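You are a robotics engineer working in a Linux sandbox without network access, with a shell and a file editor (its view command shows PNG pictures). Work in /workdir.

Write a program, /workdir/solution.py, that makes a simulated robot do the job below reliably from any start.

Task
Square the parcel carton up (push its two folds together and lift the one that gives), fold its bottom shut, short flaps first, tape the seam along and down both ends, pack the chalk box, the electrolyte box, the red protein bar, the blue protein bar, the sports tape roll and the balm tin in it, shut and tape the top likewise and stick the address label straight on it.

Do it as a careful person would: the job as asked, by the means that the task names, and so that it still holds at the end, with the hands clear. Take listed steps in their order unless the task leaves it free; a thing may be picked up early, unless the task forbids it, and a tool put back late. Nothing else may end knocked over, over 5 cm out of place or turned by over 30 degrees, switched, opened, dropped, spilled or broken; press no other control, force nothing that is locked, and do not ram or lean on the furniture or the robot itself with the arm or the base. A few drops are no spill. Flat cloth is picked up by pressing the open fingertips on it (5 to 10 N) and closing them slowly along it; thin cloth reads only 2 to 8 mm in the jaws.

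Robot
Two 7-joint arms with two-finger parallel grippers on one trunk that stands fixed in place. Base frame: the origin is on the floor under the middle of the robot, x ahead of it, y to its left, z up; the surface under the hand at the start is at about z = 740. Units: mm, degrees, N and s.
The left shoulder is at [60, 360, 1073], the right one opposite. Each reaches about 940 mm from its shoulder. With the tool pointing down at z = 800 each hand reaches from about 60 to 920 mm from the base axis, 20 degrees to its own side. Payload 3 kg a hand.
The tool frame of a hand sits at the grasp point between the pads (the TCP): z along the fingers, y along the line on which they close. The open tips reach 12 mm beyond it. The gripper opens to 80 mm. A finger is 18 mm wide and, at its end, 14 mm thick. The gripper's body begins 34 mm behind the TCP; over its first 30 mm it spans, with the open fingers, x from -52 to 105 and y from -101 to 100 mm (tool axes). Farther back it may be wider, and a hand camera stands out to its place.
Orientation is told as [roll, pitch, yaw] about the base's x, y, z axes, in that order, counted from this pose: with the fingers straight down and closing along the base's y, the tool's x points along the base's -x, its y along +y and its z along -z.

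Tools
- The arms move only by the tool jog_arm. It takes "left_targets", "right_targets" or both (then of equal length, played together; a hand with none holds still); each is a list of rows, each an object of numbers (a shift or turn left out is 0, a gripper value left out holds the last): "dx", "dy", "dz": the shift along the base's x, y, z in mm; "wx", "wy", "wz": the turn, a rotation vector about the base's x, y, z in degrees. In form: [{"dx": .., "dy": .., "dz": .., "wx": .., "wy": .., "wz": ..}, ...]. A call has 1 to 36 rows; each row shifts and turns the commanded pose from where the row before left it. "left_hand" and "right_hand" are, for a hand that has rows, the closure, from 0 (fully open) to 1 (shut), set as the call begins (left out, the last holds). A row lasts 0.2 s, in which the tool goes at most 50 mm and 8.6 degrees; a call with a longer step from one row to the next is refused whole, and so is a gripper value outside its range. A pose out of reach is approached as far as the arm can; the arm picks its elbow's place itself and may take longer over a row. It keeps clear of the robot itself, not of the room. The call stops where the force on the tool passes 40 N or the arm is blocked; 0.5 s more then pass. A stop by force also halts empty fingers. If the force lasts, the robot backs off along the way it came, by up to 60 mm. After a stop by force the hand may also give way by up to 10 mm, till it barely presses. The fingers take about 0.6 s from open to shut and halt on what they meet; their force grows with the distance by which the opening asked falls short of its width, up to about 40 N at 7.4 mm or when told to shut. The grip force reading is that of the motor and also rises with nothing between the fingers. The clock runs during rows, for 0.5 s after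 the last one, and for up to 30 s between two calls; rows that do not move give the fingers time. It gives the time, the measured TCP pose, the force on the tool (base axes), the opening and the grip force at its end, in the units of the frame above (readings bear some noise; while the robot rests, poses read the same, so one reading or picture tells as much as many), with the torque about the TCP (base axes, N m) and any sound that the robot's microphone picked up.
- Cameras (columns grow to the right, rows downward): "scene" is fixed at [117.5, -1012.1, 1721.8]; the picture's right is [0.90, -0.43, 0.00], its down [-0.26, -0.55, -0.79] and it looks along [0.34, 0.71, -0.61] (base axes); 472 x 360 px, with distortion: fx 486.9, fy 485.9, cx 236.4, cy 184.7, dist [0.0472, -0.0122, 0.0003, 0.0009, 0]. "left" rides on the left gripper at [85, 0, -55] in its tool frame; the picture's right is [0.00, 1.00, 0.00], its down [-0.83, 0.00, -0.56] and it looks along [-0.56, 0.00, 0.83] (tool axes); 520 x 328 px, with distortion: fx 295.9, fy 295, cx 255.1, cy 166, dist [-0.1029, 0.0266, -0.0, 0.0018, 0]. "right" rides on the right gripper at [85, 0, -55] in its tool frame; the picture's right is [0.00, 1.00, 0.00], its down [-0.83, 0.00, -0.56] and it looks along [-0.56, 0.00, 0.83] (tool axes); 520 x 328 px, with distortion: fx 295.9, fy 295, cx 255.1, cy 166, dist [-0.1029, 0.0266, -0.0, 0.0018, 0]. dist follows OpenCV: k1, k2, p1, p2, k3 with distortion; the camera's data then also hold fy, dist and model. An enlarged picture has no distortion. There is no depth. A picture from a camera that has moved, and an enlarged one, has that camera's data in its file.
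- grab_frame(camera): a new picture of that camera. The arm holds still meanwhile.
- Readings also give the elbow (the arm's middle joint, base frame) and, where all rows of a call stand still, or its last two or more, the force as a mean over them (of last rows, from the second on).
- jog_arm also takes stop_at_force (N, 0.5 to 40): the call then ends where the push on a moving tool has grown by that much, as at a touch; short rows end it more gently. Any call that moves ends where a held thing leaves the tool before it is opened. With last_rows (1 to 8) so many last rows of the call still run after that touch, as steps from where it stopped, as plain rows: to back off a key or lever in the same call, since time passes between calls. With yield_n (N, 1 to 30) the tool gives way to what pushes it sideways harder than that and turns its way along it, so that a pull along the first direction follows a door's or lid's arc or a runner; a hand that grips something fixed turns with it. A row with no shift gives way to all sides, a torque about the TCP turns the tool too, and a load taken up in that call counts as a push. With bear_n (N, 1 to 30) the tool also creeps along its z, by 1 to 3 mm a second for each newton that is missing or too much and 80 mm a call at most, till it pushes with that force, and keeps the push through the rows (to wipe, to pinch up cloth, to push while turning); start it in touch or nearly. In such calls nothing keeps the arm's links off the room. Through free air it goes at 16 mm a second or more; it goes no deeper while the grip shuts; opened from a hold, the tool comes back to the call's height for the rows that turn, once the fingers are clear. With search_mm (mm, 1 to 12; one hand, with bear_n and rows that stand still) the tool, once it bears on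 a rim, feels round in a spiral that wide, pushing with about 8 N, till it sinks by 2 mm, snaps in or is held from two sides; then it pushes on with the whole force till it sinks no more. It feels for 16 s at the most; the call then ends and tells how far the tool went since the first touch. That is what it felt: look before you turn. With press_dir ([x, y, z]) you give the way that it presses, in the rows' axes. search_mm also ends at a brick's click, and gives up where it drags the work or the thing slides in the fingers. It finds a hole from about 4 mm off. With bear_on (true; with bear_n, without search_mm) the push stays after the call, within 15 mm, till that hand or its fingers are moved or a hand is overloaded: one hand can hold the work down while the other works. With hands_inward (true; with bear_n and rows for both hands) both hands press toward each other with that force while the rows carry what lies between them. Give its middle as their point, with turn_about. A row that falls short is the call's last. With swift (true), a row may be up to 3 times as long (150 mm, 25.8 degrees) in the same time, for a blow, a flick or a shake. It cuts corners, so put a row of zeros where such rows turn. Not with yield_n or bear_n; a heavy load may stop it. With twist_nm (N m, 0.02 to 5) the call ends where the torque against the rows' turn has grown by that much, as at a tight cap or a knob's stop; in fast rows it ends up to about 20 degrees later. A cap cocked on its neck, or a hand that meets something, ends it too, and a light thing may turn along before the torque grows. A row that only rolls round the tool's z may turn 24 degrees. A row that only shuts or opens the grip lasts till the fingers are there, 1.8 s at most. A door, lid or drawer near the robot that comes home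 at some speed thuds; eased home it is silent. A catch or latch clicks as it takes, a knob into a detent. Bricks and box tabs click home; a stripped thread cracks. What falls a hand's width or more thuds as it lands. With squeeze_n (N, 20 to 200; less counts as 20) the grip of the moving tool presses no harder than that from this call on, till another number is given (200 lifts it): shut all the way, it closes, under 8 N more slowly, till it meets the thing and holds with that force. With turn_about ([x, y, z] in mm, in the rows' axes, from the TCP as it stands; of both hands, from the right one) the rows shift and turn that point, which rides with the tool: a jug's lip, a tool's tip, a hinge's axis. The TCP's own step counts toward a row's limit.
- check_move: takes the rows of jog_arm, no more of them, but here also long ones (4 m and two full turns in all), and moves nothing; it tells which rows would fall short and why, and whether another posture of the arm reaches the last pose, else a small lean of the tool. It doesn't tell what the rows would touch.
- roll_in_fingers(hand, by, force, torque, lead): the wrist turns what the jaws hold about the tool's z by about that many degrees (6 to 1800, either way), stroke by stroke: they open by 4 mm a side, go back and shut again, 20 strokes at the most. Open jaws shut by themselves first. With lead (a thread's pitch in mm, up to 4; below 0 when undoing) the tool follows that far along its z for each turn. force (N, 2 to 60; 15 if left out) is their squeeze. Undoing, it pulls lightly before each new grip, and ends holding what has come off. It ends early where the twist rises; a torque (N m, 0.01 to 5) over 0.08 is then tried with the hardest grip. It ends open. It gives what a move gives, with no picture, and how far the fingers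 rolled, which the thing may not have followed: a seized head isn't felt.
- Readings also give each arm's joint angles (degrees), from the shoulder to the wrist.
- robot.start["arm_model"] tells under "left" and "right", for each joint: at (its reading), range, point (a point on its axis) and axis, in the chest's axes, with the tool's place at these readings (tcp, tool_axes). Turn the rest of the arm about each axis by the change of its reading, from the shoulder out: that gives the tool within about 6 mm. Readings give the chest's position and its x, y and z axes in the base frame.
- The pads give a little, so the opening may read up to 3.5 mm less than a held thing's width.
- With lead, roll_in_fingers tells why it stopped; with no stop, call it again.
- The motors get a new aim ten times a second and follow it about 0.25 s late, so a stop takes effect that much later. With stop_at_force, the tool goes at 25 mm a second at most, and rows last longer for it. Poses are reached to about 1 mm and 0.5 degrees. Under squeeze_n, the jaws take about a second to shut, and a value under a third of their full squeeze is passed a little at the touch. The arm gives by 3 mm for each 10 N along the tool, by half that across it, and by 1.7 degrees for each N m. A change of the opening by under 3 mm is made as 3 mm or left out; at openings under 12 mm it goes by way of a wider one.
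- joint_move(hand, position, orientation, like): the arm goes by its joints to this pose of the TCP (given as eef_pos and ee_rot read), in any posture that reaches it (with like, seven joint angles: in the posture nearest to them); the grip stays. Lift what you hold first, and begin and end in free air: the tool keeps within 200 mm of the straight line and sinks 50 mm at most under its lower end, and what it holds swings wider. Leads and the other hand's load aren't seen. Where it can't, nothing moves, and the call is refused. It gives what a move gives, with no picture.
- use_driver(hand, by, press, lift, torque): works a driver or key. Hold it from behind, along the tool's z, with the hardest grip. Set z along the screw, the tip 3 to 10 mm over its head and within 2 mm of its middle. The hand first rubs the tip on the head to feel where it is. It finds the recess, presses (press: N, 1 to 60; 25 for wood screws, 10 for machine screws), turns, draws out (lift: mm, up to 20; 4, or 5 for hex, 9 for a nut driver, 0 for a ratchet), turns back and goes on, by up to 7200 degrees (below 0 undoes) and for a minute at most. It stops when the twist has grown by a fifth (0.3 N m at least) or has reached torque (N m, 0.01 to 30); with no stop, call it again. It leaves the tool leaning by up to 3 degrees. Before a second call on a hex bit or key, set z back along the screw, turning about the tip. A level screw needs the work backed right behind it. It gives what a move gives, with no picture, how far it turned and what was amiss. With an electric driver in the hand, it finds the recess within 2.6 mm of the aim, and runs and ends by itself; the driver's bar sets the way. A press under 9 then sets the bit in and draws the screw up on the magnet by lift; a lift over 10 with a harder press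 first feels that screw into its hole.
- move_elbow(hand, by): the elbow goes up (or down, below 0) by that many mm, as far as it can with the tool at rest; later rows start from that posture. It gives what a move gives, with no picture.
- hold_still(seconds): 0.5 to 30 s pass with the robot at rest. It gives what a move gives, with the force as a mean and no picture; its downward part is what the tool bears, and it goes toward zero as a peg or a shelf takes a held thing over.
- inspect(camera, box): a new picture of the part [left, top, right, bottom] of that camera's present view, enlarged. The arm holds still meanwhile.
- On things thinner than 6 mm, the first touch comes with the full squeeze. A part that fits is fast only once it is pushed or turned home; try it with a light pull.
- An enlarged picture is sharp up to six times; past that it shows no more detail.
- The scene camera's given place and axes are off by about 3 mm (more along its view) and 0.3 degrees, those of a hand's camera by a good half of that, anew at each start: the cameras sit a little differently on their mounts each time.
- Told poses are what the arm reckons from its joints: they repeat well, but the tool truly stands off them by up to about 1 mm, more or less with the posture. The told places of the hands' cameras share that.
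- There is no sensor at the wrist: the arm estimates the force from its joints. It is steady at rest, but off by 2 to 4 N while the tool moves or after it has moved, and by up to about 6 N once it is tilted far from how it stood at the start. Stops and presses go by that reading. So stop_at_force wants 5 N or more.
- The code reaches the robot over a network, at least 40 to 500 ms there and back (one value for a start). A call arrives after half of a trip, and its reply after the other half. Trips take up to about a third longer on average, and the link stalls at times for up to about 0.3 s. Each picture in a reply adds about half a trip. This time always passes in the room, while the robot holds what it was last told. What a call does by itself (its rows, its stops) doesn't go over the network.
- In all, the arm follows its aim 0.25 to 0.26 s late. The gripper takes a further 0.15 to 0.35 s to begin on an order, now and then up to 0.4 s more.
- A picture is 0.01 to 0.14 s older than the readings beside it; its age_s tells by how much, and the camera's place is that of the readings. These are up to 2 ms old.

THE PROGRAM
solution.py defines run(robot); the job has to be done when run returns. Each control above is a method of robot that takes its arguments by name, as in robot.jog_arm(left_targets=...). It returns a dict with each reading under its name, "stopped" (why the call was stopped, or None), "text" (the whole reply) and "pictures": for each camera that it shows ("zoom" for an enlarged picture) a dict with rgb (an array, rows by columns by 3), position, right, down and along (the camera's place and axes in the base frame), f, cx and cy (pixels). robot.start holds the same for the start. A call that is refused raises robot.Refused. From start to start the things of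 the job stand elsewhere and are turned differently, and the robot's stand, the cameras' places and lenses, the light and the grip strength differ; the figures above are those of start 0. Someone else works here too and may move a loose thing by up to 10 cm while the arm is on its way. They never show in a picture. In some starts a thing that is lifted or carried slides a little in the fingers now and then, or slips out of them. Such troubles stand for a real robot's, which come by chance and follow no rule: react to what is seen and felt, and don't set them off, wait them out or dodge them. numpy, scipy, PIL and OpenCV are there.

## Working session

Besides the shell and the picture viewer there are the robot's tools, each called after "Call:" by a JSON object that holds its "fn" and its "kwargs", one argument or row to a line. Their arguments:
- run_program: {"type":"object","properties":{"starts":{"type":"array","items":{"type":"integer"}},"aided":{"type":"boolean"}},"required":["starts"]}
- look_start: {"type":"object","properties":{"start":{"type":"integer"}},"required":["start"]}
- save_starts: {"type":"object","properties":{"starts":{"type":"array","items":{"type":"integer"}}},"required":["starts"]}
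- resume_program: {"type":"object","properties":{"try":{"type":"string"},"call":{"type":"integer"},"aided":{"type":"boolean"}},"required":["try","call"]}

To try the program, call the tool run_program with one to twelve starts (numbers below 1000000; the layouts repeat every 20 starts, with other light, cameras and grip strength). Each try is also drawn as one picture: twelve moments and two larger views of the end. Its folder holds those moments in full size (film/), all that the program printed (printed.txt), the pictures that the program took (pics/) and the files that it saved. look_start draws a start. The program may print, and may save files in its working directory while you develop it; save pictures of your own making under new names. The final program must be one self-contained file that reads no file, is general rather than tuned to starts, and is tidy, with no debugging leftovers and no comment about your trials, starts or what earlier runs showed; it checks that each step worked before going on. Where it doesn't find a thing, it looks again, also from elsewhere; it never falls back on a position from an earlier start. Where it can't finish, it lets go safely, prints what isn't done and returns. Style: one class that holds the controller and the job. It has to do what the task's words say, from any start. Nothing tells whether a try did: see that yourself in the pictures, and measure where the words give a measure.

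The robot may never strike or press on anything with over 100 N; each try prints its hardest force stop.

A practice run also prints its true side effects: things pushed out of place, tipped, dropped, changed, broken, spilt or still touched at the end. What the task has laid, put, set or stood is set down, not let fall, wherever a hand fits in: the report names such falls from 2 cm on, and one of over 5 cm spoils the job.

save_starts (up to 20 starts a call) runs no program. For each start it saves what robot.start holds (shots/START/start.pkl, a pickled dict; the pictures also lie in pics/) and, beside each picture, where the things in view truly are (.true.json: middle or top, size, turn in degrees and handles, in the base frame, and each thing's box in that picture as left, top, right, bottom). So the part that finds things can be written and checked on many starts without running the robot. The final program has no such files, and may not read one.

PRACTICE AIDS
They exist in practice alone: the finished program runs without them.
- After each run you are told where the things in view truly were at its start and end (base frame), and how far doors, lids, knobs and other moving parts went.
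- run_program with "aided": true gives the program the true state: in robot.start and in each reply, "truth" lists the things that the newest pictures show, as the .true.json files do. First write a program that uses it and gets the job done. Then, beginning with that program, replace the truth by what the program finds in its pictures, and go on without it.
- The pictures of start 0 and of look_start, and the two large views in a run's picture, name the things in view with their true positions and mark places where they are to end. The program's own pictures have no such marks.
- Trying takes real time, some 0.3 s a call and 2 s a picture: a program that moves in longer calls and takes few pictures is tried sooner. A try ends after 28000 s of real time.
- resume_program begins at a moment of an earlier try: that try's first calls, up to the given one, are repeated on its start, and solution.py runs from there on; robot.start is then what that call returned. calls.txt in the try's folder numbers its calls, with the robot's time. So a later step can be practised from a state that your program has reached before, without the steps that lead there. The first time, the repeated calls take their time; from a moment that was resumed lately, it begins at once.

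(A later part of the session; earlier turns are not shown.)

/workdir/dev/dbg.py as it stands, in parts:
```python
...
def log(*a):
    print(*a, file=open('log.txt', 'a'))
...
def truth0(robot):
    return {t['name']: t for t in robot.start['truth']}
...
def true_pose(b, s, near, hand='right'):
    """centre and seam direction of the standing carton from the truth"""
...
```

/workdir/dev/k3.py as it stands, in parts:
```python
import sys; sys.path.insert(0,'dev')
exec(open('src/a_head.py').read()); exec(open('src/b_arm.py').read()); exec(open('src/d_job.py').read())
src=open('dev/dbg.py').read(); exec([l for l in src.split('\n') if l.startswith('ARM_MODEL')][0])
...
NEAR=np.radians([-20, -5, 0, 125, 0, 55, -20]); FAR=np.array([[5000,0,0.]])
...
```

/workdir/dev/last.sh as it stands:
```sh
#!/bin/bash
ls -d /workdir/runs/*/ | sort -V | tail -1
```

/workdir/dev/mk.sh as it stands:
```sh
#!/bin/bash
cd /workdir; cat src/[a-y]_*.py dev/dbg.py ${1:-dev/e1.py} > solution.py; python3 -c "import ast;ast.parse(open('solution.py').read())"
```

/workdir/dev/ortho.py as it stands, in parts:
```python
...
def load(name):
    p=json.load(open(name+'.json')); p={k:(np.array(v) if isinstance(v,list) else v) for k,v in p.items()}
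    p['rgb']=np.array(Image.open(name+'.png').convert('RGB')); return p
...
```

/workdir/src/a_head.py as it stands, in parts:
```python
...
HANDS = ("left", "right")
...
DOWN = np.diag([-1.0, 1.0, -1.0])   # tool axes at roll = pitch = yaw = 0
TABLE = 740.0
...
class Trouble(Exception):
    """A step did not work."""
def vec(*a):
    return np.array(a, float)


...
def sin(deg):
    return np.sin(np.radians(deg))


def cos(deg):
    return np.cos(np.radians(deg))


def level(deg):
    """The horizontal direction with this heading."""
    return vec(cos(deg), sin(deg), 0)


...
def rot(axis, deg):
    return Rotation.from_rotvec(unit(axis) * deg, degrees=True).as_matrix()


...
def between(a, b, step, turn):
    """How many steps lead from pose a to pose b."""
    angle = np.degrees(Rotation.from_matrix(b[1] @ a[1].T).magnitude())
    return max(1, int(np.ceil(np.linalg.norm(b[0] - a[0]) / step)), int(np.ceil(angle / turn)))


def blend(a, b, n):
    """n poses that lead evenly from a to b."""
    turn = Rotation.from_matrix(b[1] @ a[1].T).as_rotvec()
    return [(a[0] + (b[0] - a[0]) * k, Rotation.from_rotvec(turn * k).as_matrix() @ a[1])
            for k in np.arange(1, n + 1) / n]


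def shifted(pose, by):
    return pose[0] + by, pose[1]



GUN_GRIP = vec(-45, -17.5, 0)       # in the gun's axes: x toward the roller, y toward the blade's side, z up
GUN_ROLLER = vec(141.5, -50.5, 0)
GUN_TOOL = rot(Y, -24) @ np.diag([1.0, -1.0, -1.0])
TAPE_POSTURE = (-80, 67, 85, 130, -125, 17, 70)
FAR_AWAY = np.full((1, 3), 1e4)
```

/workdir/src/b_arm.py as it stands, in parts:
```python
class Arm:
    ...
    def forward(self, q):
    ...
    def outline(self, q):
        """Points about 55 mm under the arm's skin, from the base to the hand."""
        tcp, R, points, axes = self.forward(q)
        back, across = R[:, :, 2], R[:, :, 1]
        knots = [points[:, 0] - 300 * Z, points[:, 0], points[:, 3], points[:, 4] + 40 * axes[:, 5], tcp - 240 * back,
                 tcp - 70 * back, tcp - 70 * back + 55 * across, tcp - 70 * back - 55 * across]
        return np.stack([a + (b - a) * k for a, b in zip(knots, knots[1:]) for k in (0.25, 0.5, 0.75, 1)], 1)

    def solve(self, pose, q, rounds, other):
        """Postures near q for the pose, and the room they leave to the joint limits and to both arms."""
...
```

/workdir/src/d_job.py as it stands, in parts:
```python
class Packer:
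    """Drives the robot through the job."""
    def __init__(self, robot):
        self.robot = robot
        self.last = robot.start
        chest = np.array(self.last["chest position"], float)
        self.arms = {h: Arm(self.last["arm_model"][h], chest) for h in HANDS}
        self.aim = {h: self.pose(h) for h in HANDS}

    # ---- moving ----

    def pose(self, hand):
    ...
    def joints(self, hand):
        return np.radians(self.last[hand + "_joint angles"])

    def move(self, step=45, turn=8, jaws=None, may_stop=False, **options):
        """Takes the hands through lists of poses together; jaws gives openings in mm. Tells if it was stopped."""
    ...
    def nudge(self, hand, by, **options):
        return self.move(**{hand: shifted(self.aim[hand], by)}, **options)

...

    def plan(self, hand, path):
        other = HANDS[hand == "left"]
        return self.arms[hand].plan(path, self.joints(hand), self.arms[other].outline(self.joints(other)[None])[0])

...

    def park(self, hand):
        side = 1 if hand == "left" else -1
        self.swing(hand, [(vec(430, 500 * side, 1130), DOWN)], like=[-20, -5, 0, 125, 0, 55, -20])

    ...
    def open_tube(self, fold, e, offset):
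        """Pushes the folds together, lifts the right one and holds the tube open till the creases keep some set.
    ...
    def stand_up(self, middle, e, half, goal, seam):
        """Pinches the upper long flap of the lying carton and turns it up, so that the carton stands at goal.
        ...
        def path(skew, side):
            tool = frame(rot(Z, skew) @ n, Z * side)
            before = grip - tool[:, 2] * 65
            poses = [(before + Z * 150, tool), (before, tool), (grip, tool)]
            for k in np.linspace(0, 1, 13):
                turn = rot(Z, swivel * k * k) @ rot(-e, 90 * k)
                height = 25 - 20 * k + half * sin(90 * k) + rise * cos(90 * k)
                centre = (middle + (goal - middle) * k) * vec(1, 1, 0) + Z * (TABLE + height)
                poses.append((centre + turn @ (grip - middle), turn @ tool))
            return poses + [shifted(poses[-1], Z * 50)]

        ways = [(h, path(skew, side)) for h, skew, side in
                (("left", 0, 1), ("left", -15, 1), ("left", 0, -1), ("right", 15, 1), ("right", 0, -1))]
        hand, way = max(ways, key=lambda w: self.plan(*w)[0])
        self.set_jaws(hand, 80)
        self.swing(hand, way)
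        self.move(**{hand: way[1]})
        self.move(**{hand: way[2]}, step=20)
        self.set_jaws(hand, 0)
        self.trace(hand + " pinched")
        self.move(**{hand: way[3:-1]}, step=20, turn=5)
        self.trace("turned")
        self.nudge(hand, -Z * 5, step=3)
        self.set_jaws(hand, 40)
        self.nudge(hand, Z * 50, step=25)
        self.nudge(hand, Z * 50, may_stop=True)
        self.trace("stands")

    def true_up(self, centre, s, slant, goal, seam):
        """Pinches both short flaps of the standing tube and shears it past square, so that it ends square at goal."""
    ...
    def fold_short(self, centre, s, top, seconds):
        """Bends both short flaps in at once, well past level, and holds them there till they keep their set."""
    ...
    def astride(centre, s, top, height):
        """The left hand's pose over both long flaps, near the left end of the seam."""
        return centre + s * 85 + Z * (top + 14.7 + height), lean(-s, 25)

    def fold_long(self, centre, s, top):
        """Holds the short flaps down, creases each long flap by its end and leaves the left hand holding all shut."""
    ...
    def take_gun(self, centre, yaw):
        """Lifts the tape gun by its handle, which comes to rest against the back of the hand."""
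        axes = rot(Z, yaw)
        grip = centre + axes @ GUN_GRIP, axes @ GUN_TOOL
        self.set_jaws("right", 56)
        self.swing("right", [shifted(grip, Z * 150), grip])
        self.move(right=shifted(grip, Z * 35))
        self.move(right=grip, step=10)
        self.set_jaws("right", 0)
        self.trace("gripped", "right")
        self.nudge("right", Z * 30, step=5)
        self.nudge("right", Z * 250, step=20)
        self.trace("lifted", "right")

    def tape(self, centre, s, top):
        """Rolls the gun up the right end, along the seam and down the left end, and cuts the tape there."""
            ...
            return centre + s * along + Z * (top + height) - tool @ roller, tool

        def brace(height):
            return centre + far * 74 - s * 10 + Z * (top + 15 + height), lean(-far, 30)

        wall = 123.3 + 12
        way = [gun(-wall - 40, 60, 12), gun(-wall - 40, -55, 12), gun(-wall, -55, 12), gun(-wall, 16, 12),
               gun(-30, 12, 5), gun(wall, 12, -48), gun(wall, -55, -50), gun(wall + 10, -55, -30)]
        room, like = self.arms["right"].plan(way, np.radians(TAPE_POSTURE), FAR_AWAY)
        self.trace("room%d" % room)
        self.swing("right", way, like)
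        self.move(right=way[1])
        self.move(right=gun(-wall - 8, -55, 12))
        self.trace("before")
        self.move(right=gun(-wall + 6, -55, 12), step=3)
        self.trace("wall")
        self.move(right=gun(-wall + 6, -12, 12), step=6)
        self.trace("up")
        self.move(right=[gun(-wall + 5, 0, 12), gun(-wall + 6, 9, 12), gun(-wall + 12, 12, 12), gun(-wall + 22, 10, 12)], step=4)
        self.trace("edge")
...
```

View /tmp/m.png

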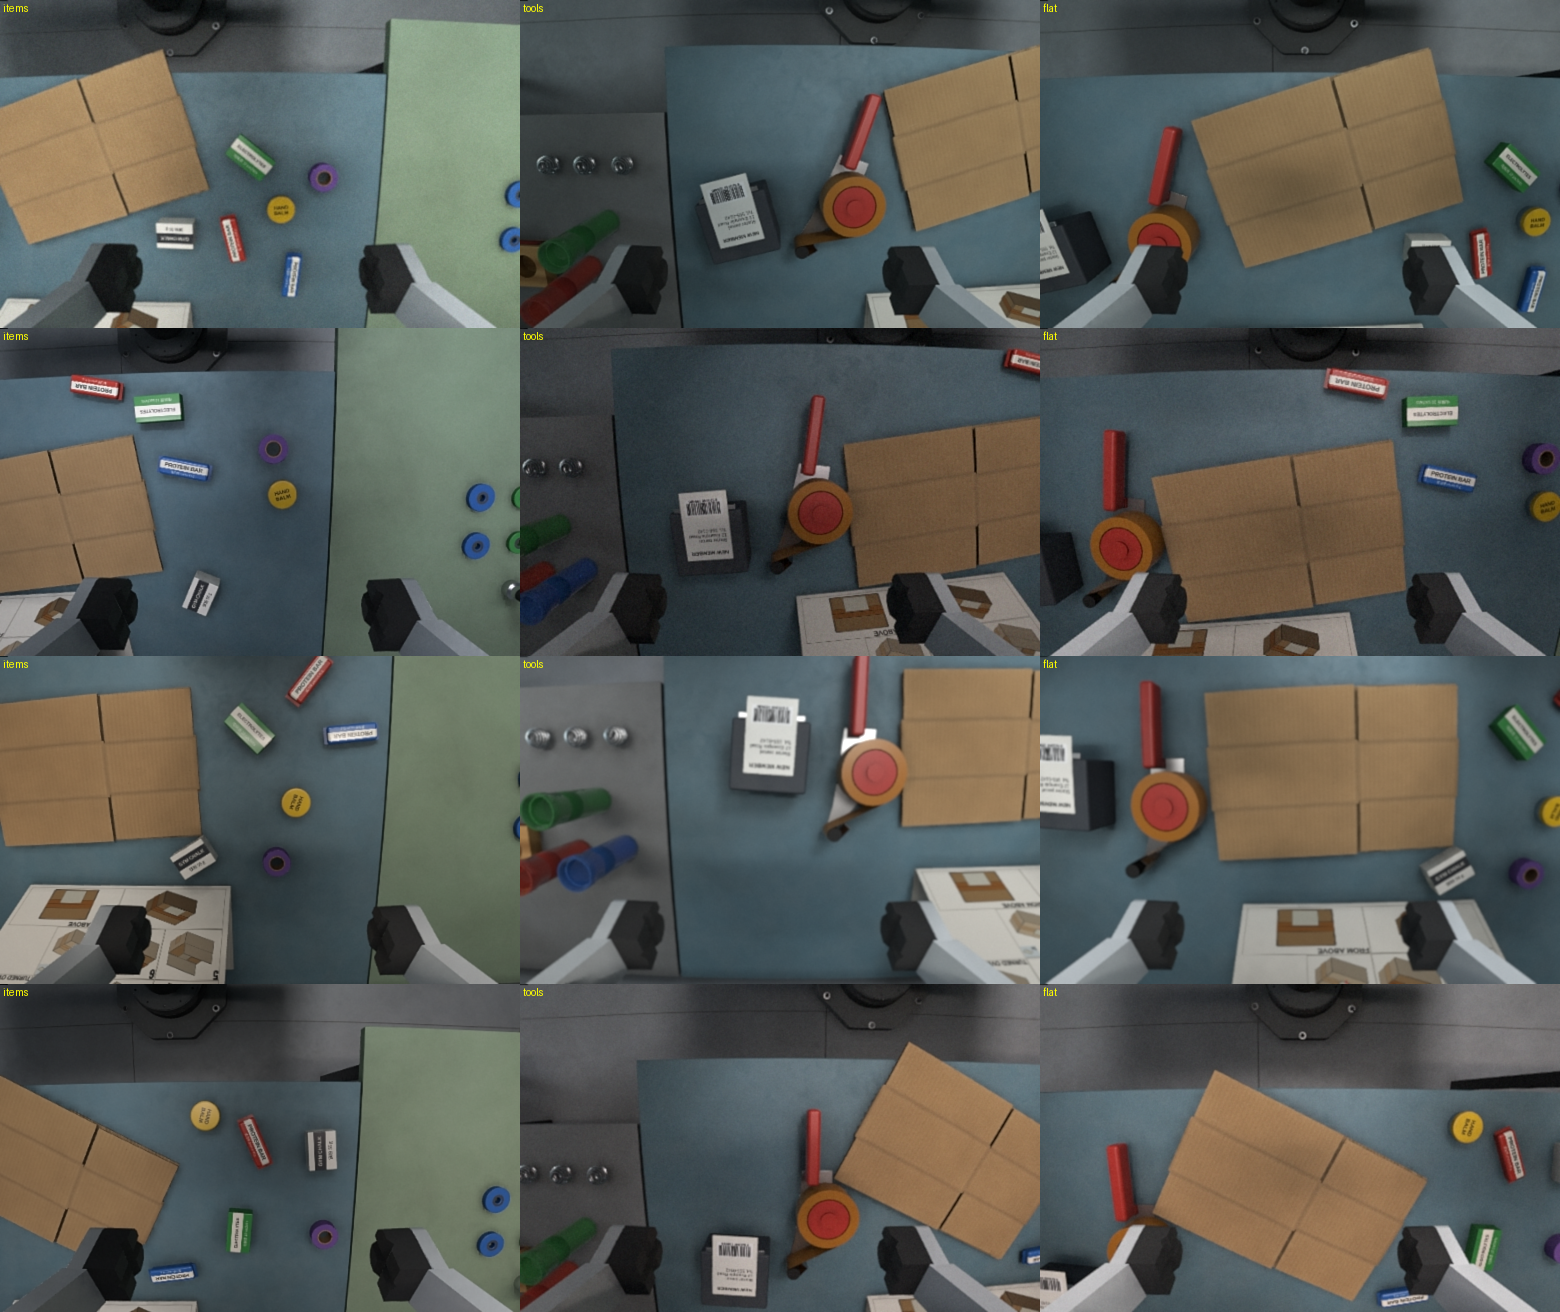

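```bash
cd /workdir
python3 - <<'E'
s=open('src/d_job.py').read()
s=s.replace('''            poses = [(before + Z * 150, tool), (before, tool), (grip, tool)]
            for k in np.linspace(0, 1, 13):
                turn = rot(Z, swivel * k * k) @ rot(-e, 90 * k)
                height = 25 - 20 * k + half * sin(90 * k) + rise * cos(90 * k)
                centre = (middle + (goal - middle) * k) * vec(1, 1, 0) + Z * (TABLE + height)
                poses.append((centre + turn @ (grip - middle), turn @ tool))
            return poses + [shifted(poses[-1], Z * 50)]
''','''            poses = [(before + Z * 150, tool), (before, tool), (grip, tool)]
            for k in np.linspace(0, 1, 13):
                turn = rot(Z, swivel * k * k) @ rot(-e, 90 * k)
                height = 70 + half * sin(90 * k) + rise * cos(90 * k)
                centre = (middle + (goal - middle) * k) * vec(1, 1, 0) + Z * (TABLE + height)
                poses.append((centre + turn @ (grip - middle), turn @ tool))
            return poses + [shifted(poses[-1], -Z * 62)]
''').replace('''        self.move(**{hand: way[3:-1]}, step=20, turn=5)
        self.trace("turned")
        self.nudge(hand, -Z * 5, step=3)
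''','''        self.move(**{hand: way[3:]}, step=20, turn=5)
        self.trace("turned")
        self.nudge(hand, -Z * 8, step=3)
''')
open('src/d_job.py','w').write(s)
E
cat > dev/e1.py <<'E'
TORQUE=('right',)
def run(robot):
    b=Packer(robot); c=truth0(robot)['parcel carton']; e=level(c['yaw']); n=np.cross(Z,e); f=vec(*c['centre'][:2],TABLE)+85*e
    try:
        A=b.open_tube(f-205*e,e,-30); b.trace('opened')
        b.park('left'); b.park('right')
        mid=A+e*(120+85*cos(47))+Z*66
        goal=vec(510,-10,TABLE); s=level(115)
        b.stand_up(mid,e,136,goal,115)
        b.true_up(goal,s,51,goal,115)
        c,s=true_pose(b,s,goal)
        b.fold_short(c,s,189,20)
        c,s=true_pose(b,s,c)
        b.fold_long(c,s,189)
        b.take_gun(vec(487,-306,769),2)
        c,s=true_pose(b,s,c) if 0 else (c,s)
        b.tape(c,s,189)
    except Trouble as t: log('TROUBLE',t); b.trace('x')
E
dev/mk.sh
```

```text
(no output)
```

Call:
{"fn": "run_program", "kwargs": {
  "starts": [24],
  "aided": true
}}

```text
start 24: the program ran to its end; ended at 288 s after 106 calls; force stops 0; side effects: starter back bottom is still touched; starter front bottom is still touched; parcel gun is still touched; picture: runs/061_start24/film.png
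truly, at the start (base frame, mm): parcel carton middle [488.0, 65.0, 742.0], turned -90.0 degrees; chalk box middle [519.0, 475.0, 757.0], turned 150.0 degrees; parcel carton inside top [443.0, 65.0, 828.0], turned -90.0 degrees; electrolyte box middle [626.0, 402.0, 753.0], turned -99.0 degrees; red protein bar middle [570.0, 239.0, 749.0], turned -102.0 degrees; blue protein bar middle [410.0, 431.0, 749.0], turned -109.0 degrees; sports tape roll middle [677.0, 268.0, 752.0], turned -38.0 degrees; balm tin middle [513.0, 369.0, 751.0], turned -104.0 degrees; address label middle [563.0, -465.0, 815.0], turned -90.0 degrees; parcel carton back top flap middle [582.0, -105.0, 752.0], turned to 0.0 degrees (shut 90.0, open 0.0); parcel carton back wall middle [488.0, -105.0, 752.0], turned to 178.0 degrees (shut 90.0, open 0.0); parcel carton front top flap middle [582.0, 65.0, 742.0], turned to 0.0 degrees (shut 90.0, open 0.0); parcel carton left top flap middle [578.0, 100.0, 749.0], turned to 0.0 degrees (shut 90.0, open 0.0); parcel carton left wall middle [488.0, 100.0, 749.0], turned to 2.0 degrees (shut 90.0, open 0.0); parcel carton right wall middle [488.0, -140.0, 745.0], turned to 2.0 degrees (shut 90.0, open 0.0); parcel carton back bottom flap middle [394.0, -105.0, 752.0], turned to 0.0 degrees (shut 90.0, open 0.0)
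truly, at the end (base frame, mm): parcel carton middle [434.0, -51.0, 876.0], turned -64.0 degrees; chalk box middle [519.0, 475.0, 757.0], turned 150.0 degrees; parcel carton inside top [512.0, -13.0, 921.0], turned -64.0 degrees; electrolyte box middle [626.0, 402.0, 753.0], turned -99.0 degrees; red protein bar middle [570.0, 239.0, 749.0], turned -102.0 degrees; blue protein bar middle [410.0, 431.0, 749.0], turned -109.0 degrees; sports tape roll middle [677.0, 268.0, 752.0], turned -38.0 degrees; balm tin middle [513.0, 369.0, 751.0], turned -104.0 degrees; address label middle [563.0, -465.0, 815.0], turned -90.0 degrees; parcel carton left bottom flap middle [478.0, 58.0, 923.0], turned to 90.0 degrees (shut 90.0, open 0.0); red tape gun middle [488.0, -306.0, 1029.0], turned 2.0 degrees; parcel carton left wall middle [459.0, 97.0, 876.0], turned to 89.9 degrees (shut 90.0, open 0.0); parcel carton back bottom flap middle [551.0, 7.0, 927.0], turned to 90.3 degrees (shut 90.0, open 0.0); parcel carton front bottom flap middle [473.0, -32.0, 927.0], turned to 90.3 degrees (shut 90.0, open 0.0); parcel carton back wall middle [590.0, 26.0, 876.0], turned to 90.1 degrees (shut 90.0, open 0.0); parcel carton left top flap middle [459.0, 97.0, 787.0], turned to 0.0 degrees (shut 90.0, open 0.0)
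truly, parts that move: parcel carton back top flap turns from 90 (shut) to 0 (open) degrees: 0 at the start, 0 to 0 on the way, 0 at the end; parcel carton back wall turns from 90 (shut) to 0 (open) degrees: 178 at the start, 48.2 to 178 on the way, 90.1 at the end; parcel carton front top flap turns from 90 (shut) to 0 (open) degrees: 0 at the start, 0 to 0 on the way, 0 at the end; parcel carton left top flap turns from 90 (shut) to 0 (open) degrees: 0 at the start, 0 to 0 on the way, 0 at the end; parcel carton left wall turns from 90 (shut) to 0 (open) degrees: 2 at the start, 2 to 131.8 on the way, 89.9 at the end; parcel carton right wall turns from 90 (shut) to 0 (open) degrees: 2 at the start, 2 to 131.8 on the way, 89.9 at the end; parcel carton back bottom flap turns from 90 (shut) to 0 (open) degrees: 0 at the start, -2.1 to 90.3 on the way, 90.3 at the end; parcel carton left bottom flap turns from 90 (shut) to 0 (open) degrees: 0 at the start, -0.3 to 120.5 on the way, 90 at the end
```

```bash
cd /workdir && cat $(dev/last.sh)log.txt
```

```text
open t18 [489, -73, 751] -91.0 4 kw=92 lw=88 rw=88 L [0,-1,-1] o64.0 m29 R [1,-4,0] T[0.18,-0.07,-0.14] o6.4 m22
opened t50 [488, -71, 742] -90.0 0 kw=135 lw=45 rw=45 L [-1,0,0] o64.0 m39 R [0,0,-1] T[-0.15,0.12,-0.16] o6.4 m24
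left pinched t72 [486, -72, 743] -90.0 1 kbf=1 kw=134 lw=46 rw=46 L [2,-2,-2] o3.3 m55 R [-1,0,1] T[-0.06,-0.1,-0.03] o6.4 m35
turned t79 [427, -9, 877] -65.0 88 kbf=-2 kw=126 lw=54 rw=54 L [1,0,0] o3.3 m72 R [-1,-1,-1] T[0.06,-0.01,-0.06] o6.4 m35
stands t86 [425, -4, 876] -65.0 90 kw=128 lw=52 rw=52 L [-1,-1,-1] o40.5 m79 R [-1,-1,-1] T[0.09,-0.07,0.0] o6.4 m35
pinched t103 [427, 9, 876] -64.0 90 kw=130 lw=50 rw=50 L [0,0,2] o3.3 m36 R [0,1,2] T[-0.11,0.01,0.05] o3.3 m51
th134 t109 [476, -89, 876] -64.0 90 kw=48 lbf=1 lw=132 rw=132 L [-2,3,1] o3.3 m30 R [0,-2,1] T[0.04,-0.34,-0.12] o3.3 m52
th87 t141 [431, -43, 876] -64.0 90 kw=94 lw=86 rw=86 L [-1,2,0] o3.3 m36 R [1,-1,0] T[0.08,0.0,0.1] o3.3 m51
square t145 [431, -43, 876] -64.0 90 kw=94 lw=86 rw=86 L [1,0,0] o40.3 m42 R [0,0,1] T[-0.01,-0.04,-0.07] o40.3 m57
   pose [511.5 -10.  740. ] 115.5 4
short t164 [433, -49, 876] -64.0 90 kw=91 lbf=120 lw=89 rbf=118 rw=89 L [3,-10,5] o0.0 m35 R [-2,4,6] T[-0.12,0.0,-0.22] o0.0 m58
shortoff t187 [433, -49, 876] -64.0 90 fbf=-2 kw=91 lbf=73 lw=89 rbf=71 rw=89 L [0,-2,-1] o0.0 m23 R [1,-2,-1] T[0.16,-0.02,-0.07] o0.0 m69
   pose [511.5 -11.8 740. ] 116.1 4
hold t206 [432, -49, 876] -64.0 90 kw=91 lbf=92 lw=89 rbf=92 rw=89 L [-1,-1,5] o79.9 m61 R [2,-2,-2] T[0.46,0.13,-0.09] o3.3 m44
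f40 t209 [433, -49, 876] -64.0 90 fbf=39 kw=92 lbf=92 lw=88 rbf=92 rw=88 L [0,-1,4] o80.1 m61 R [0,-2,0] T[0.46,-0.08,-0.18] o3.3 m43
f1 t238 [432, -49, 876] -64.0 90 fbf=38 kbf=-2 lbf=87 lw=89 rbf=85 rw=89 L [0,-2,0] o80.1 m33 R [0,0,-3] T[0.37,0.24,-0.24] o30.4 m44
f2 t259 [434, -51, 876] -64.0 90 fbf=46 kbf=45 kw=90 lbf=87 lw=90 rbf=87 rw=90 L [0,-1,5] o80.1 m28 R [0,-2,-2] T[0.34,0.02,-0.34] o3.3 m59
shut t268 [434, -51, 876] -64.0 90 fbf=90 kbf=90 kw=90 lbf=90 lw=90 rbf=90 L [0,-2,15] o64.9 m28 R [2,-1,-3] T[0.38,0.15,-0.08] o30.4 m69
gripped t281 [434, -51, 876] -64.0 90 fbf=90 kbf=90 kw=90 lbf=90 lw=90 L [0,-2,15] o64.9 m28 R [1,-2,2] T[0.01,0.2,0.12] o22.0 m23
TROUBLE right hand out of reach, approached as far as the arm can: row 13 (row 13: joint 5, 6 at its end (1 is at the shoulder); short by 19.0 mm and 0.0 degrees)
x t287 [434, -51, 876] -64.0 90 fbf=90 kbf=90 kw=90 lbf=90 lw=90 L [0,-2,14] o64.9 m28 R [-1,0,-4] T[-0.07,0.14,0.02] o22.0 m0
```

```bash
cd /workdir && grep -n "" runs/061_start24/calls.txt | tail -12 | tr '\n' ';'; cat > dev/k4.py <<'E'
exec(open('dev/k3.py').read().split("if __name__")[0])
np.set_printoptions(suppress=True,precision=0,linewidth=200)
def gun(c,s,top,along,height,slant):
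    u, v = s * sin(slant) - Z * cos(slant), -s * cos(slant) - Z * sin(slant)
    tool = np.column_stack([u, v, np.cross(u, v)]) @ GUN_TOOL
    return c + s * along + Z * (top + height) - tool @ GUN_TOOL.T @ (GUN_ROLLER - GUN_GRIP), tool
def tapeway(c,s,top):
    w=135.3; g=lambda *a: gun(c,s,top,*a)
    return [g(-w-40,60,12),g(-w-40,-55,12),g(-w,-55,12),g(-w,16,12),g(-30,12,5),g(w,12,-48),g(w,-55,-50),g(w+10,-55,-30)]
if __name__=='__main__':
  R=A['right']
  for gx,gy,gyaw,cx,cy in ((487,-306,2,510,-10),(437,-256,2,470,20),(683,-349,0,580,-50),(627,-262,-17,540,10)):
    ax=rot(Z,gyaw); grip=(vec(gx,gy,769)+ax@GUN_GRIP,ax@GUN_TOOL)
    way=tapeway(vec(cx,cy,740),level(115),189)
    r1,q1=R.plan([shifted(grip,Z*150),grip,shifted(grip,Z*200)],NEAR,FAR)
    r2,q2=R.plan(way,np.radians(TAPE_POSTURE),FAR)
    r3,q3=R.plan([grip,shifted(grip,Z*200)]+way,np.radians(q1),FAR)
    r4,q4=R.plan([way[0],shifted(grip,Z*200),grip],np.radians(q2),FAR)
    print(round(r1),q1,'|',round(r2),q2,'|',round(r3),q3,'|',round(r4),q4)
    Q=np.radians(np.linspace(q1,q2,9)); t,M,P,_=R.forward(Q)
    print(' tcp',t.T); print(' roller',(t+M@(GUN_TOOL.T@(GUN_ROLLER-GUN_GRIP))).T); print(' elbow',P[:,3].T[2])
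E
python3 dev/k4.py
```

```text
95:95 268.2 s jog_arm;96:96 268.5 s grab_frame;97:97 270.7 s jog_arm;98:98 274.4 s joint_move;99:99 275.4 s jog_arm;100:100 277.4 s jog_arm;101:101 279.1 s jog_arm;102:102 281.2 s jog_arm;103:103 281.4 s grab_frame;104:104 283.7 s jog_arm;105:105 287.4 s jog_arm;106:106 287.7 s grab_frame;10 [-109.   64.   98.  164.  -98.   54. -117.] | 24 [ -89.   57.  101.  133. -111.   15.   70.] | -70 [ -13.   30.   22.  164.   19.  -33. -195.] | 10 [ -89.   57.  101.  133. -111.   15.   71.]
 tcp [[ 443.  475.  505.  532.  556.  576.  592.  605.  614.]
 [-325. -318. -310. -300. -289. -276. -263. -248. -233.]
 [ 919.  943.  970.  999. 1030. 1062. 1096. 1130. 1165.]]
 roller [[ 630.  643.  639.  627.  612.  600.  593.  588.  584.]
 [-352. -405. -442. -454. -439. -396. -330. -251. -169.]
 [ 919.  944.  951.  944.  929.  917.  919.  941.  989.]]
 elbow [1222. 1226. 1231. 1236. 1240. 1245. 1249. 1254. 1258.]
4 [ -48.  -18.   51.  155. -131.  -17.  -42.] | 21 [ -91.   59.  107.  140. -115.   21.   77.] | -49 [ -39.  -99.  127.  165.  140.   70. -209.] | 3 [ -91.   59.  107.  140. -115.   20.   77.]
 tcp [[ 393.  403.  415.  433.  456.  485.  517.  549.  574.]
 [-275. -253. -225. -194. -166. -148. -144. -162. -203.]
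 [ 919.  896.  886.  891.  914.  955. 1012. 1084. 1165.]]
 roller [[ 580.  577.  564.  544.  525.  511.  508.  520.  544.]
 [-302. -325. -335. -327. -303. -263. -214. -168. -139.]
 [ 919.  880.  844.  816.  802.  806.  836.  897.  989.]]
 elbow [1390. 1392. 1388. 1378. 1363. 1343. 1319. 1290. 1257.]
39 [ -56.   22.   50.  133.  -55.   15. -140.] | 29 [-81.  54.  91. 122. -98.   8.  55.] | 3 [ -67.   66.   60.  122. -110.   39. -115.] | 24 [-81.  54.  91. 122. -98.   8.  56.]
 tcp [[ 638.  646.  654.  663.  670.  677.  682.  685.  684.]
 [-366. -339. -315. -293. -277. -265. -261. -263. -273.]
 [ 919.  926.  941.  962.  991. 1027. 1068. 1115. 1165.]]
 roller [[ 825.  816.  794.  764.  731.  700.  676.  661.  654.]
 [-399. -424. -439. -440. -421. -383. -329. -268. -209.]
 [ 919.  919.  911.  898.  885.  880.  892.  927.  989.]]
 elbow [1346. 1336. 1326. 1316. 1305. 1294. 1283. 1272. 1260.]
31 [  -2.    6.    9.  142.  -48.   14. -111.] | 24 [ -81.   57.   98.  128. -112.   17.   71.] | -29 [ -52.   53.   57.  131. -110.   44.  -76.] | 35 [ -81.   56.   98.  128. -112.   16.   71.]
 tcp [[ 579.  569.  560.  556.  561.  578.  602.  628.  644.]
 [-266. -245. -220. -190. -163. -144. -142. -164. -213.]
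 [ 919.  879.  853.  846.  863.  905.  972. 1060. 1165.]]
 roller [[ 748.  713.  671.  627.  589.  566.  563.  582.  614.]
 [-352. -367. -368. -352. -319. -271. -218. -172. -149.]
 [ 919.  863.  814.  778.  760.  766.  803.  877.  989.]]
 elbow [1378. 1364. 1348. 1332. 1316. 1300. 1284. 1269. 1254.]
```

```bash
cd /workdir && python3 - <<'E'
s=open('src/b_arm.py').read()
a=s.index('    def plan(')
s=s[:a]+'''    def plan(self, path, near, other, keep=False):
        """The room that the best posture leaves along a path, and that posture at its first pose.

        With keep, only postures of the same kind as near are tried.
        """
        seeds = np.random.default_rng(0).uniform(0.6 * self.low, 0.6 * self.high, (24, 7))
        seeds[:, :3] = seeds[:, :3] * 0.6 + vec(0, 0.5, 0)
        if keep:
            seeds = near + 0.2 * seeds[:8]
        first, room = self.solve(path[0], np.vstack([near, seeds]), 30, other)
        q = first
        for a, b in zip(path, path[1:]):
            for pose in blend(a, b, between(a, b, 80, 20)):
                q, now = self.solve(pose, q, 6, other)
                room = np.minimum(room, now)
        best = np.argmax(np.minimum(room, 35) - 2 * abs(first - near)[:, :5].sum(1) - 20 * (first[:, 1] < -0.8))
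        return room[best], first[best]
'''
open('src/b_arm.py','w').write(s+'\n')
s=open('src/d_job.py').read()
a=s.index('    def plan('); b=s.index('    def park(')
s=s[:a]+'''    def plan(self, hand, path, like=None):
        other = HANDS[hand == "left"]
        near = self.joints(hand) if like is None else np.radians(like)
        return self.arms[hand].plan(path, near, self.arms[other].outline(self.joints(other)[None])[0], like is not None)

    def clearance(self, hand, q):
        """How far the hand and its load keep, in each posture, from the carton, the leaflet and the low things."""
        tcp, R = self.arms[hand].forward(q)[:2]
        balls = np.vstack([HAND_BALLS, self.load[hand]])
        x, y, z = np.moveaxis(tcp[:, None] + np.einsum("nij,kj->nki", R, balls[:, :3]), 2, 0)
        carton = np.maximum(np.hypot(x - self.centre[0], y - self.centre[1]) - 170, z - TABLE - self.height)
        return (np.min([z - 820, carton, np.maximum(self.back - x, z - 1010)], axis=0) - balls[:, 3]).min(1)

    def swing(self, hand, path, like=None):
        """Goes through free air to the first pose of a path, in a posture that suits the whole path."""
        arm, start = self.arms[hand], self.aim[hand]
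        ends = np.array([self.joints(hand), self.plan(hand, path, like)[1]])
        wanted = min(20, *self.clearance(hand, ends)) - 3
        ways = []
        for rises in ((0, 0), (60, 0), (0, 60), (60, 60), (130, 60), (60, 130), (130, 130), (200, 200)):
            (a, room_a), (b, room_b) = (arm.solve(shifted(pose, Z * rise), q[None], 8, FAR_AWAY)
                                        for pose, rise, q in zip((start, path[0]), rises, ends))
            spare = self.clearance(hand, np.linspace(a[0], b[0], 16)).min() - wanted
            ways.append((min(spare, 0) + 10 * min(room_a[0] - 3, room_b[0] - 3, 0), rises[0], b[0]))
        _, rise, goal = max(ways, key=lambda way: way[0])
        if _ < 0: self.trace("swing%d" % _)
        if rise:
            self.nudge(hand, Z * rise, may_stop=True)
        self.turn_joints(hand, goal)
        self.move(**{hand: path[0]})

    def turn_joints(self, hand, goal, halvings=3):
        """Moves the joints evenly to a posture; a way that the robot finds too curved is taken in parts."""
        tcp, R = self.arms[hand].forward(goal[None])[:2]
        try:
            self.last = self.robot.joint_move(
                hand=hand, position=tcp[0].tolist(), like=np.degrees(goal).tolist(),
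                orientation=Rotation.from_matrix(R[0] @ DOWN).as_euler("xyz", degrees=True).tolist())
        except self.robot.Refused as why:
            self.trace("refused " + str(why)[:70])
            if not halvings:
                raise Trouble(str(why))
            self.turn_joints(hand, (self.joints(hand) + goal) / 2, halvings - 1)
            return self.turn_joints(hand, goal, halvings - 1)
        self.aim[hand] = self.pose(hand)
        if self.last["stopped"]:
            raise Trouble(self.last["stopped"])

'''+s[b:]
s=s.replace('''        self.aim = {h: self.pose(h) for h in HANDS}
''','''        self.aim = {h: self.pose(h) for h in HANDS}
        self.load = {h: np.zeros((0, 4)) for h in HANDS}
        self.centre, self.height, self.back = vec(520, -20, TABLE), 275, 1e4
''')
s=s.replace('''        self.swing("right", [shifted(grip, Z * 150), grip])
''','''        self.swing("right", [shifted(grip, Z * 150), grip, shifted(grip, Z * 200)], GUN_POSTURE)
''').replace('''        self.nudge("right", Z * 250, step=20)
''','''        self.nudge("right", Z * 170, step=20)
        self.load["right"] = np.c_[(GUN_BALLS[:, :3] - GUN_GRIP) @ GUN_TOOL, GUN_BALLS[:, 3]]
''').replace('''        room, like = self.arms["right"].plan(way, np.radians(TAPE_POSTURE), FAR_AWAY)
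        self.trace("room%d" % room)
        self.swing("right", way, like)
''','''        self.swing("right", way, TAPE_POSTURE)
''')
open('src/d_job.py','w').write(s)
s=open('src/a_head.py').read()
s=s.replace('TAPE_POSTURE = (-80, 67, 85, 130, -125, 17, 70)','''GUN_BALLS = np.array([[141, -50, 0, 30], [35, 8, 0, 62], [-140, -17, 0, 22]])
HAND_BALLS = np.array([[0, 0, 0, 15], [0, 75, -68, 40], [0, -75, -68, 40], [92, 0, -65, 22], [0, 0, -130, 55],
                       [0, 0, -220, 75]])
GUN_POSTURE = (-100, 62, 95, 150, -100, 45, -115)
TAPE_POSTURE = (-86, 58, 98, 131, -112, 16, 70)''')
open('src/a_head.py','w').write(s)
E
cat > dev/e1.py <<'E'
TORQUE=('right',)
def run(robot):
    b=Packer(robot); c=vec(512,-13,740); s=level(116); b.centre=c; b.height=190
    b.aim['left']=b.astride(c,s,189,-7)
    try:
        b.take_gun(vec(487,-306,769),2)
        b.tape(c,s,189)
    except Trouble as t: log('TROUBLE',t); b.trace('x')
E
dev/mk.sh
```

```text
(no output)
```

Call:
{"fn": "resume_program", "kwargs": {
  "try": "061_start24",
  "call": 96,
  "aided": true
}}

```text
start 24: the program ran to its end; ended at 287 s after 7 calls; force stops 0; side effects: starter back bottom is still touched; starter front bottom is still touched; picture: runs/062_start24/film.png
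truly, at the start (base frame, mm): parcel carton middle [488.0, 65.0, 742.0], turned -90.0 degrees; chalk box middle [519.0, 475.0, 757.0], turned 150.0 degrees; parcel carton inside top [443.0, 65.0, 828.0], turned -90.0 degrees; electrolyte box middle [626.0, 402.0, 753.0], turned -99.0 degrees; red protein bar middle [570.0, 239.0, 749.0], turned -102.0 degrees; blue protein bar middle [410.0, 431.0, 749.0], turned -109.0 degrees; sports tape roll middle [677.0, 268.0, 752.0], turned -38.0 degrees; balm tin middle [513.0, 369.0, 751.0], turned -104.0 degrees; address label middle [563.0, -465.0, 815.0], turned -90.0 degrees; parcel carton back top flap middle [582.0, -105.0, 752.0], turned to 0.0 degrees (shut 90.0, open 0.0); parcel carton back wall middle [488.0, -105.0, 752.0], turned to 178.0 degrees (shut 90.0, open 0.0); parcel carton front top flap middle [582.0, 65.0, 742.0], turned to 0.0 degrees (shut 90.0, open 0.0); parcel carton left top flap middle [578.0, 100.0, 749.0], turned to 0.0 degrees (shut 90.0, open 0.0); parcel carton left wall middle [488.0, 100.0, 749.0], turned to 2.0 degrees (shut 90.0, open 0.0); parcel carton right wall middle [488.0, -140.0, 745.0], turned to 2.0 degrees (shut 90.0, open 0.0); parcel carton back bottom flap middle [394.0, -105.0, 752.0], turned to 0.0 degrees (shut 90.0, open 0.0)
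truly, at the end (base frame, mm): parcel carton middle [434.0, -51.0, 876.0], turned -64.0 degrees; chalk box middle [519.0, 475.0, 757.0], turned 150.0 degrees; parcel carton inside top [512.0, -13.0, 921.0], turned -64.0 degrees; electrolyte box middle [626.0, 402.0, 753.0], turned -99.0 degrees; red protein bar middle [570.0, 239.0, 749.0], turned -102.0 degrees; blue protein bar middle [410.0, 431.0, 749.0], turned -109.0 degrees; sports tape roll middle [677.0, 268.0, 752.0], turned -38.0 degrees; balm tin middle [513.0, 369.0, 751.0], turned -104.0 degrees; address label middle [563.0, -465.0, 815.0], turned -90.0 degrees; parcel carton left bottom flap middle [477.0, 58.0, 923.0], turned to 90.0 degrees (shut 90.0, open 0.0); parcel carton left wall middle [459.0, 97.0, 876.0], turned to 89.9 degrees (shut 90.0, open 0.0); parcel carton back bottom flap middle [551.0, 7.0, 927.0], turned to 90.3 degrees (shut 90.0, open 0.0); parcel carton front bottom flap middle [473.0, -32.0, 927.0], turned to 90.3 degrees (shut 90.0, open 0.0); red tape gun middle [488.0, -310.0, 769.0], turned 2.0 degrees; parcel carton back wall middle [590.0, 25.0, 876.0], turned to 90.1 degrees (shut 90.0, open 0.0); parcel carton left top flap middle [459.0, 97.0, 787.0], turned to 0.0 degrees (shut 90.0, open 0.0)
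truly, parts that move: parcel carton back top flap turns from 90 (shut) to 0 (open) degrees: 0 at the start, 0 to 0 on the way, 0 at the end; parcel carton back wall turns from 90 (shut) to 0 (open) degrees: 178 at the start, 48.2 to 178 on the way, 90.1 at the end; parcel carton front top flap turns from 90 (shut) to 0 (open) degrees: 0 at the start, 0 to 0 on the way, 0 at the end; parcel carton left top flap turns from 90 (shut) to 0 (open) degrees: 0 at the start, 0 to 0 on the way, 0 at the end; parcel carton left wall turns from 90 (shut) to 0 (open) degrees: 2 at the start, 2 to 131.8 on the way, 89.9 at the end; parcel carton right wall turns from 90 (shut) to 0 (open) degrees: 2 at the start, 2 to 131.8 on the way, 89.9 at the end; parcel carton back bottom flap turns from 90 (shut) to 0 (open) degrees: 0 at the start, -2.1 to 90.3 on the way, 90.3 at the end; parcel carton left bottom flap turns from 90 (shut) to 0 (open) degrees: 0 at the start, -0.3 to 120.5 on the way, 90 at the end
```

```bash
cd /workdir && cat $(dev/last.sh)log.txt
```

```text
swing-13 t271 [434, -51, 876] -64.0 90 fbf=90 kbf=90 kw=90 lbf=90 lw=90 rbf=90 L [0,-2,15] o64.9 m28 R [2,-2,-3] T[0.42,0.13,-0.05] o56.3 m69
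TROUBLE right hand out of reach, approached as far as the arm can: row 2 (row 2: joint 1, 3 at its end (1 is at the shoulder); short by 11.0 mm and 1.0 degrees)
x t286 [434, -51, 876] -64.0 90 fbf=90 kbf=90 kw=90 lbf=90 lw=90 L [0,-2,14] o64.9 m28 R [1,0,1] T[0.04,0.05,0.09] o56.3 m-1
```

```bash
cd /workdir && tail -8 $(dev/last.sh)calls.txt | tr '\n' ';'; cat >> dev/dbg.py <<'E'
JOINTS = ()
_move = Packer.move; _tj = Packer.turn_joints
def _move2(self, *a, **k):
    try: return _move(self, *a, **k)
    finally:
        for h in JOINTS:
            if h in k: log('      q', h[0], np.degrees(self.joints(h)).round().astype(int).tolist(), self.pose(h)[0].round().astype(int).tolist())
def _tj2(self, hand, goal, *a):
    _tj(self, hand, goal, *a)
    if hand in JOINTS: log('      J', np.degrees(goal).round().astype(int).tolist(), '->', np.degrees(self.joints(hand)).round().astype(int).tolist())
Packer.move = _move2; Packer.turn_joints = _tj2
E
sed -i "s/^TORQUE=('right',)/TORQUE=('right',); JOINTS=('right',)/" dev/e1.py; dev/mk.sh
```

```text
96 268.5 s grab_frame;97 270.6 s jog_arm;98 271.0 s grab_frame;99 273.9 s jog_arm;100 280.4 s joint_move;101 282.8 s jog_arm;102 286.1 s jog_arm;103 286.5 s grab_frame;
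```

Call:
{"fn": "resume_program", "kwargs": {
  "try": "061_start24",
  "call": 96,
  "aided": true
}}

```text
start 24: the program ran to its end; ended at 286 s after 7 calls; force stops 0; side effects: starter back bottom is still touched; starter front bottom is still touched; picture: runs/063_start24/film.png
truly, at the start (base frame, mm): parcel carton middle [488.0, 65.0, 742.0], turned -90.0 degrees; chalk box middle [519.0, 475.0, 757.0], turned 150.0 degrees; parcel carton inside top [443.0, 65.0, 828.0], turned -90.0 degrees; electrolyte box middle [626.0, 402.0, 753.0], turned -99.0 degrees; red protein bar middle [570.0, 239.0, 749.0], turned -102.0 degrees; blue protein bar middle [410.0, 431.0, 749.0], turned -109.0 degrees; sports tape roll middle [677.0, 268.0, 752.0], turned -38.0 degrees; balm tin middle [513.0, 369.0, 751.0], turned -104.0 degrees; address label middle [563.0, -465.0, 815.0], turned -90.0 degrees; parcel carton back top flap middle [582.0, -105.0, 752.0], turned to 0.0 degrees (shut 90.0, open 0.0); parcel carton back wall middle [488.0, -105.0, 752.0], turned to 178.0 degrees (shut 90.0, open 0.0); parcel carton front top flap middle [582.0, 65.0, 742.0], turned to 0.0 degrees (shut 90.0, open 0.0); parcel carton left top flap middle [578.0, 100.0, 749.0], turned to 0.0 degrees (shut 90.0, open 0.0); parcel carton left wall middle [488.0, 100.0, 749.0], turned to 2.0 degrees (shut 90.0, open 0.0); parcel carton right wall middle [488.0, -140.0, 745.0], turned to 2.0 degrees (shut 90.0, open 0.0); parcel carton back bottom flap middle [394.0, -105.0, 752.0], turned to 0.0 degrees (shut 90.0, open 0.0)
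truly, at the end (base frame, mm): parcel carton middle [434.0, -51.0, 876.0], turned -64.0 degrees; chalk box middle [519.0, 475.0, 757.0], turned 150.0 degrees; parcel carton inside top [512.0, -13.0, 921.0], turned -64.0 degrees; blue protein bar middle [410.0, 431.0, 749.0], turned -109.0 degrees; balm tin middle [513.0, 369.0, 751.0], turned -104.0 degrees; address label middle [563.0, -465.0, 815.0], turned -90.0 degrees; parcel carton left bottom flap middle [477.0, 58.0, 923.0], turned to 90.0 degrees (shut 90.0, open 0.0); parcel carton left wall middle [459.0, 97.0, 876.0], turned to 89.9 degrees (shut 90.0, open 0.0); parcel carton back bottom flap middle [551.0, 7.0, 927.0], turned to 90.3 degrees (shut 90.0, open 0.0); parcel carton front bottom flap middle [473.0, -32.0, 927.0], turned to 90.3 degrees (shut 90.0, open 0.0); red tape gun middle [488.0, -310.0, 769.0], turned 2.0 degrees; parcel carton right bottom flap middle [546.0, -83.0, 923.0], turned to 90.0 degrees (shut 90.0, open 0.0); parcel carton front top flap middle [435.0, -50.0, 783.0], turned to 1.0 degrees (shut 90.0, open 0.0); parcel carton right wall middle [566.0, -122.0, 876.0], turned to 89.9 degrees (shut 90.0, open 0.0); label feeder middle [589.0, -465.0, 777.0], turned -90.0 degrees; parcel carton right top flap middle [565.0, -122.0, 787.0], turned to 0.0 degrees (shut 90.0, open 0.0)
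truly, parts that move: parcel carton back top flap turns from 90 (shut) to 0 (open) degrees: 0 at the start, 0 to 0 on the way, 0 at the end; parcel carton back wall turns from 90 (shut) to 0 (open) degrees: 178 at the start, 90.1 to 178 on the way, 90.1 at the end; parcel carton front top flap turns from 90 (shut) to 0 (open) degrees: 0 at the start, 0 to 1 on the way, 1 at the end; parcel carton left top flap turns from 90 (shut) to 0 (open) degrees: 0 at the start, 0 to 0 on the way, 0 at the end; parcel carton left wall turns from 90 (shut) to 0 (open) degrees: 2 at the start, 2 to 89.9 on the way, 89.9 at the end; parcel carton right wall turns from 90 (shut) to 0 (open) degrees: 2 at the start, 2 to 89.9 on the way, 89.9 at the end; parcel carton back bottom flap turns from 90 (shut) to 0 (open) degrees: 0 at the start, 0 to 90.3 on the way, 90.3 at the end; parcel carton left bottom flap turns from 90 (shut) to 0 (open) degrees: 90 at the start, 90 to 90 on the way, 90 at the end
```

```bash
cd /workdir && cat $(dev/last.sh)log.txt
```

```text
      q r [5, 21, -9, 105, 73, 95, 4] [639, -186, 1076]
swing-13 t271 [434, -51, 876] -64.0 90 fbf=90 kbf=90 kw=90 lbf=90 lw=90 rbf=90 L [0,-2,15] o64.9 m28 R [2,-2,-3] T[0.42,0.13,-0.05] o56.3 m69
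      q r [3, 12, -8, 92, 74, 102, 25] [639, -186, 1275]
      J [-116, 68, 134, 154, -60, 70, -133] -> [-114, 70, 133, 154, -62, 72, -132]
      q r [-128, 22, 118, 164, -80, 14, -118] [442, -326, 918]
      q r [-164, -8, 164, 144, -157, -5, -24] [443, -325, 853]
TROUBLE right hand out of reach, approached as far as the arm can: row 2 (row 2: joint 1, 3 at its end (1 is at the shoulder); short by 11.0 mm and 1.0 degrees)
x t285 [434, -51, 876] -64.0 90 fbf=90 kbf=90 kw=90 lbf=90 lw=90 L [0,-2,15] o64.9 m28 R [0,-1,0] T[0.21,-0.02,0.11] o56.3 m-0
```

```bash
cd /workdir
python3 - <<'E'
s=open('src/d_job.py').read()
a=s.index('    def swing('); b=s.index('    def turn_joints(')
s=s[:a]+'''    def swing(self, hand, path, like=None):
        """Goes through free air to the first pose of a path, in a posture that suits the whole path."""
        arm = self.arms[hand]
        even = np.linspace(self.joints(hand), self.plan(hand, path, like)[1], 5)
        wanted = min(20, *self.clearance(hand, even[[0, -1]])) - 5
        tcp, R = arm.forward(even)[:2]
        stops, rises = even.copy(), np.zeros(5)
        for _ in range(16):
            spare = np.array([self.clearance(hand, np.linspace(a, b, 6)).min() for a, b in zip(stops, stops[1:])])
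            if spare.min() > wanted:
                break
            for k in spare.argmin() + np.arange(2):
                rises[k] += 35
                stops[k] = arm.solve((tcp[k] + Z * rises[k], R[k]), even[k:k + 1], 5, FAR_AWAY)[0][0]
        else: self.trace("swing%d" % spare.min())
        for k in range(5):
            if rises[k] or 0 < k < 4 and rises[k - 1] + rises[k + 1]:
                self.turn_joints(hand, stops[k])
        self.turn_joints(hand, even[-1])
        self.move(**{hand: path[0]})

'''+s[b:]
s=s.replace('''[shifted(grip, Z * 150), grip, shifted(grip, Z * 200)], GUN_POSTURE)''','''[shifted(grip, Z * 120), grip, shifted(grip, Z * 150)])''').replace('self.nudge("right", Z * 170, step=20)','self.nudge("right", Z * 120, step=20)')
open('src/d_job.py','w').write(s)
s=open('src/a_head.py').read()
s=s.replace('GUN_POSTURE = (-100, 62, 95, 150, -100, 45, -115)\n','')
open('src/a_head.py','w').write(s)
E
dev/mk.sh
```

```text
(no output)
```

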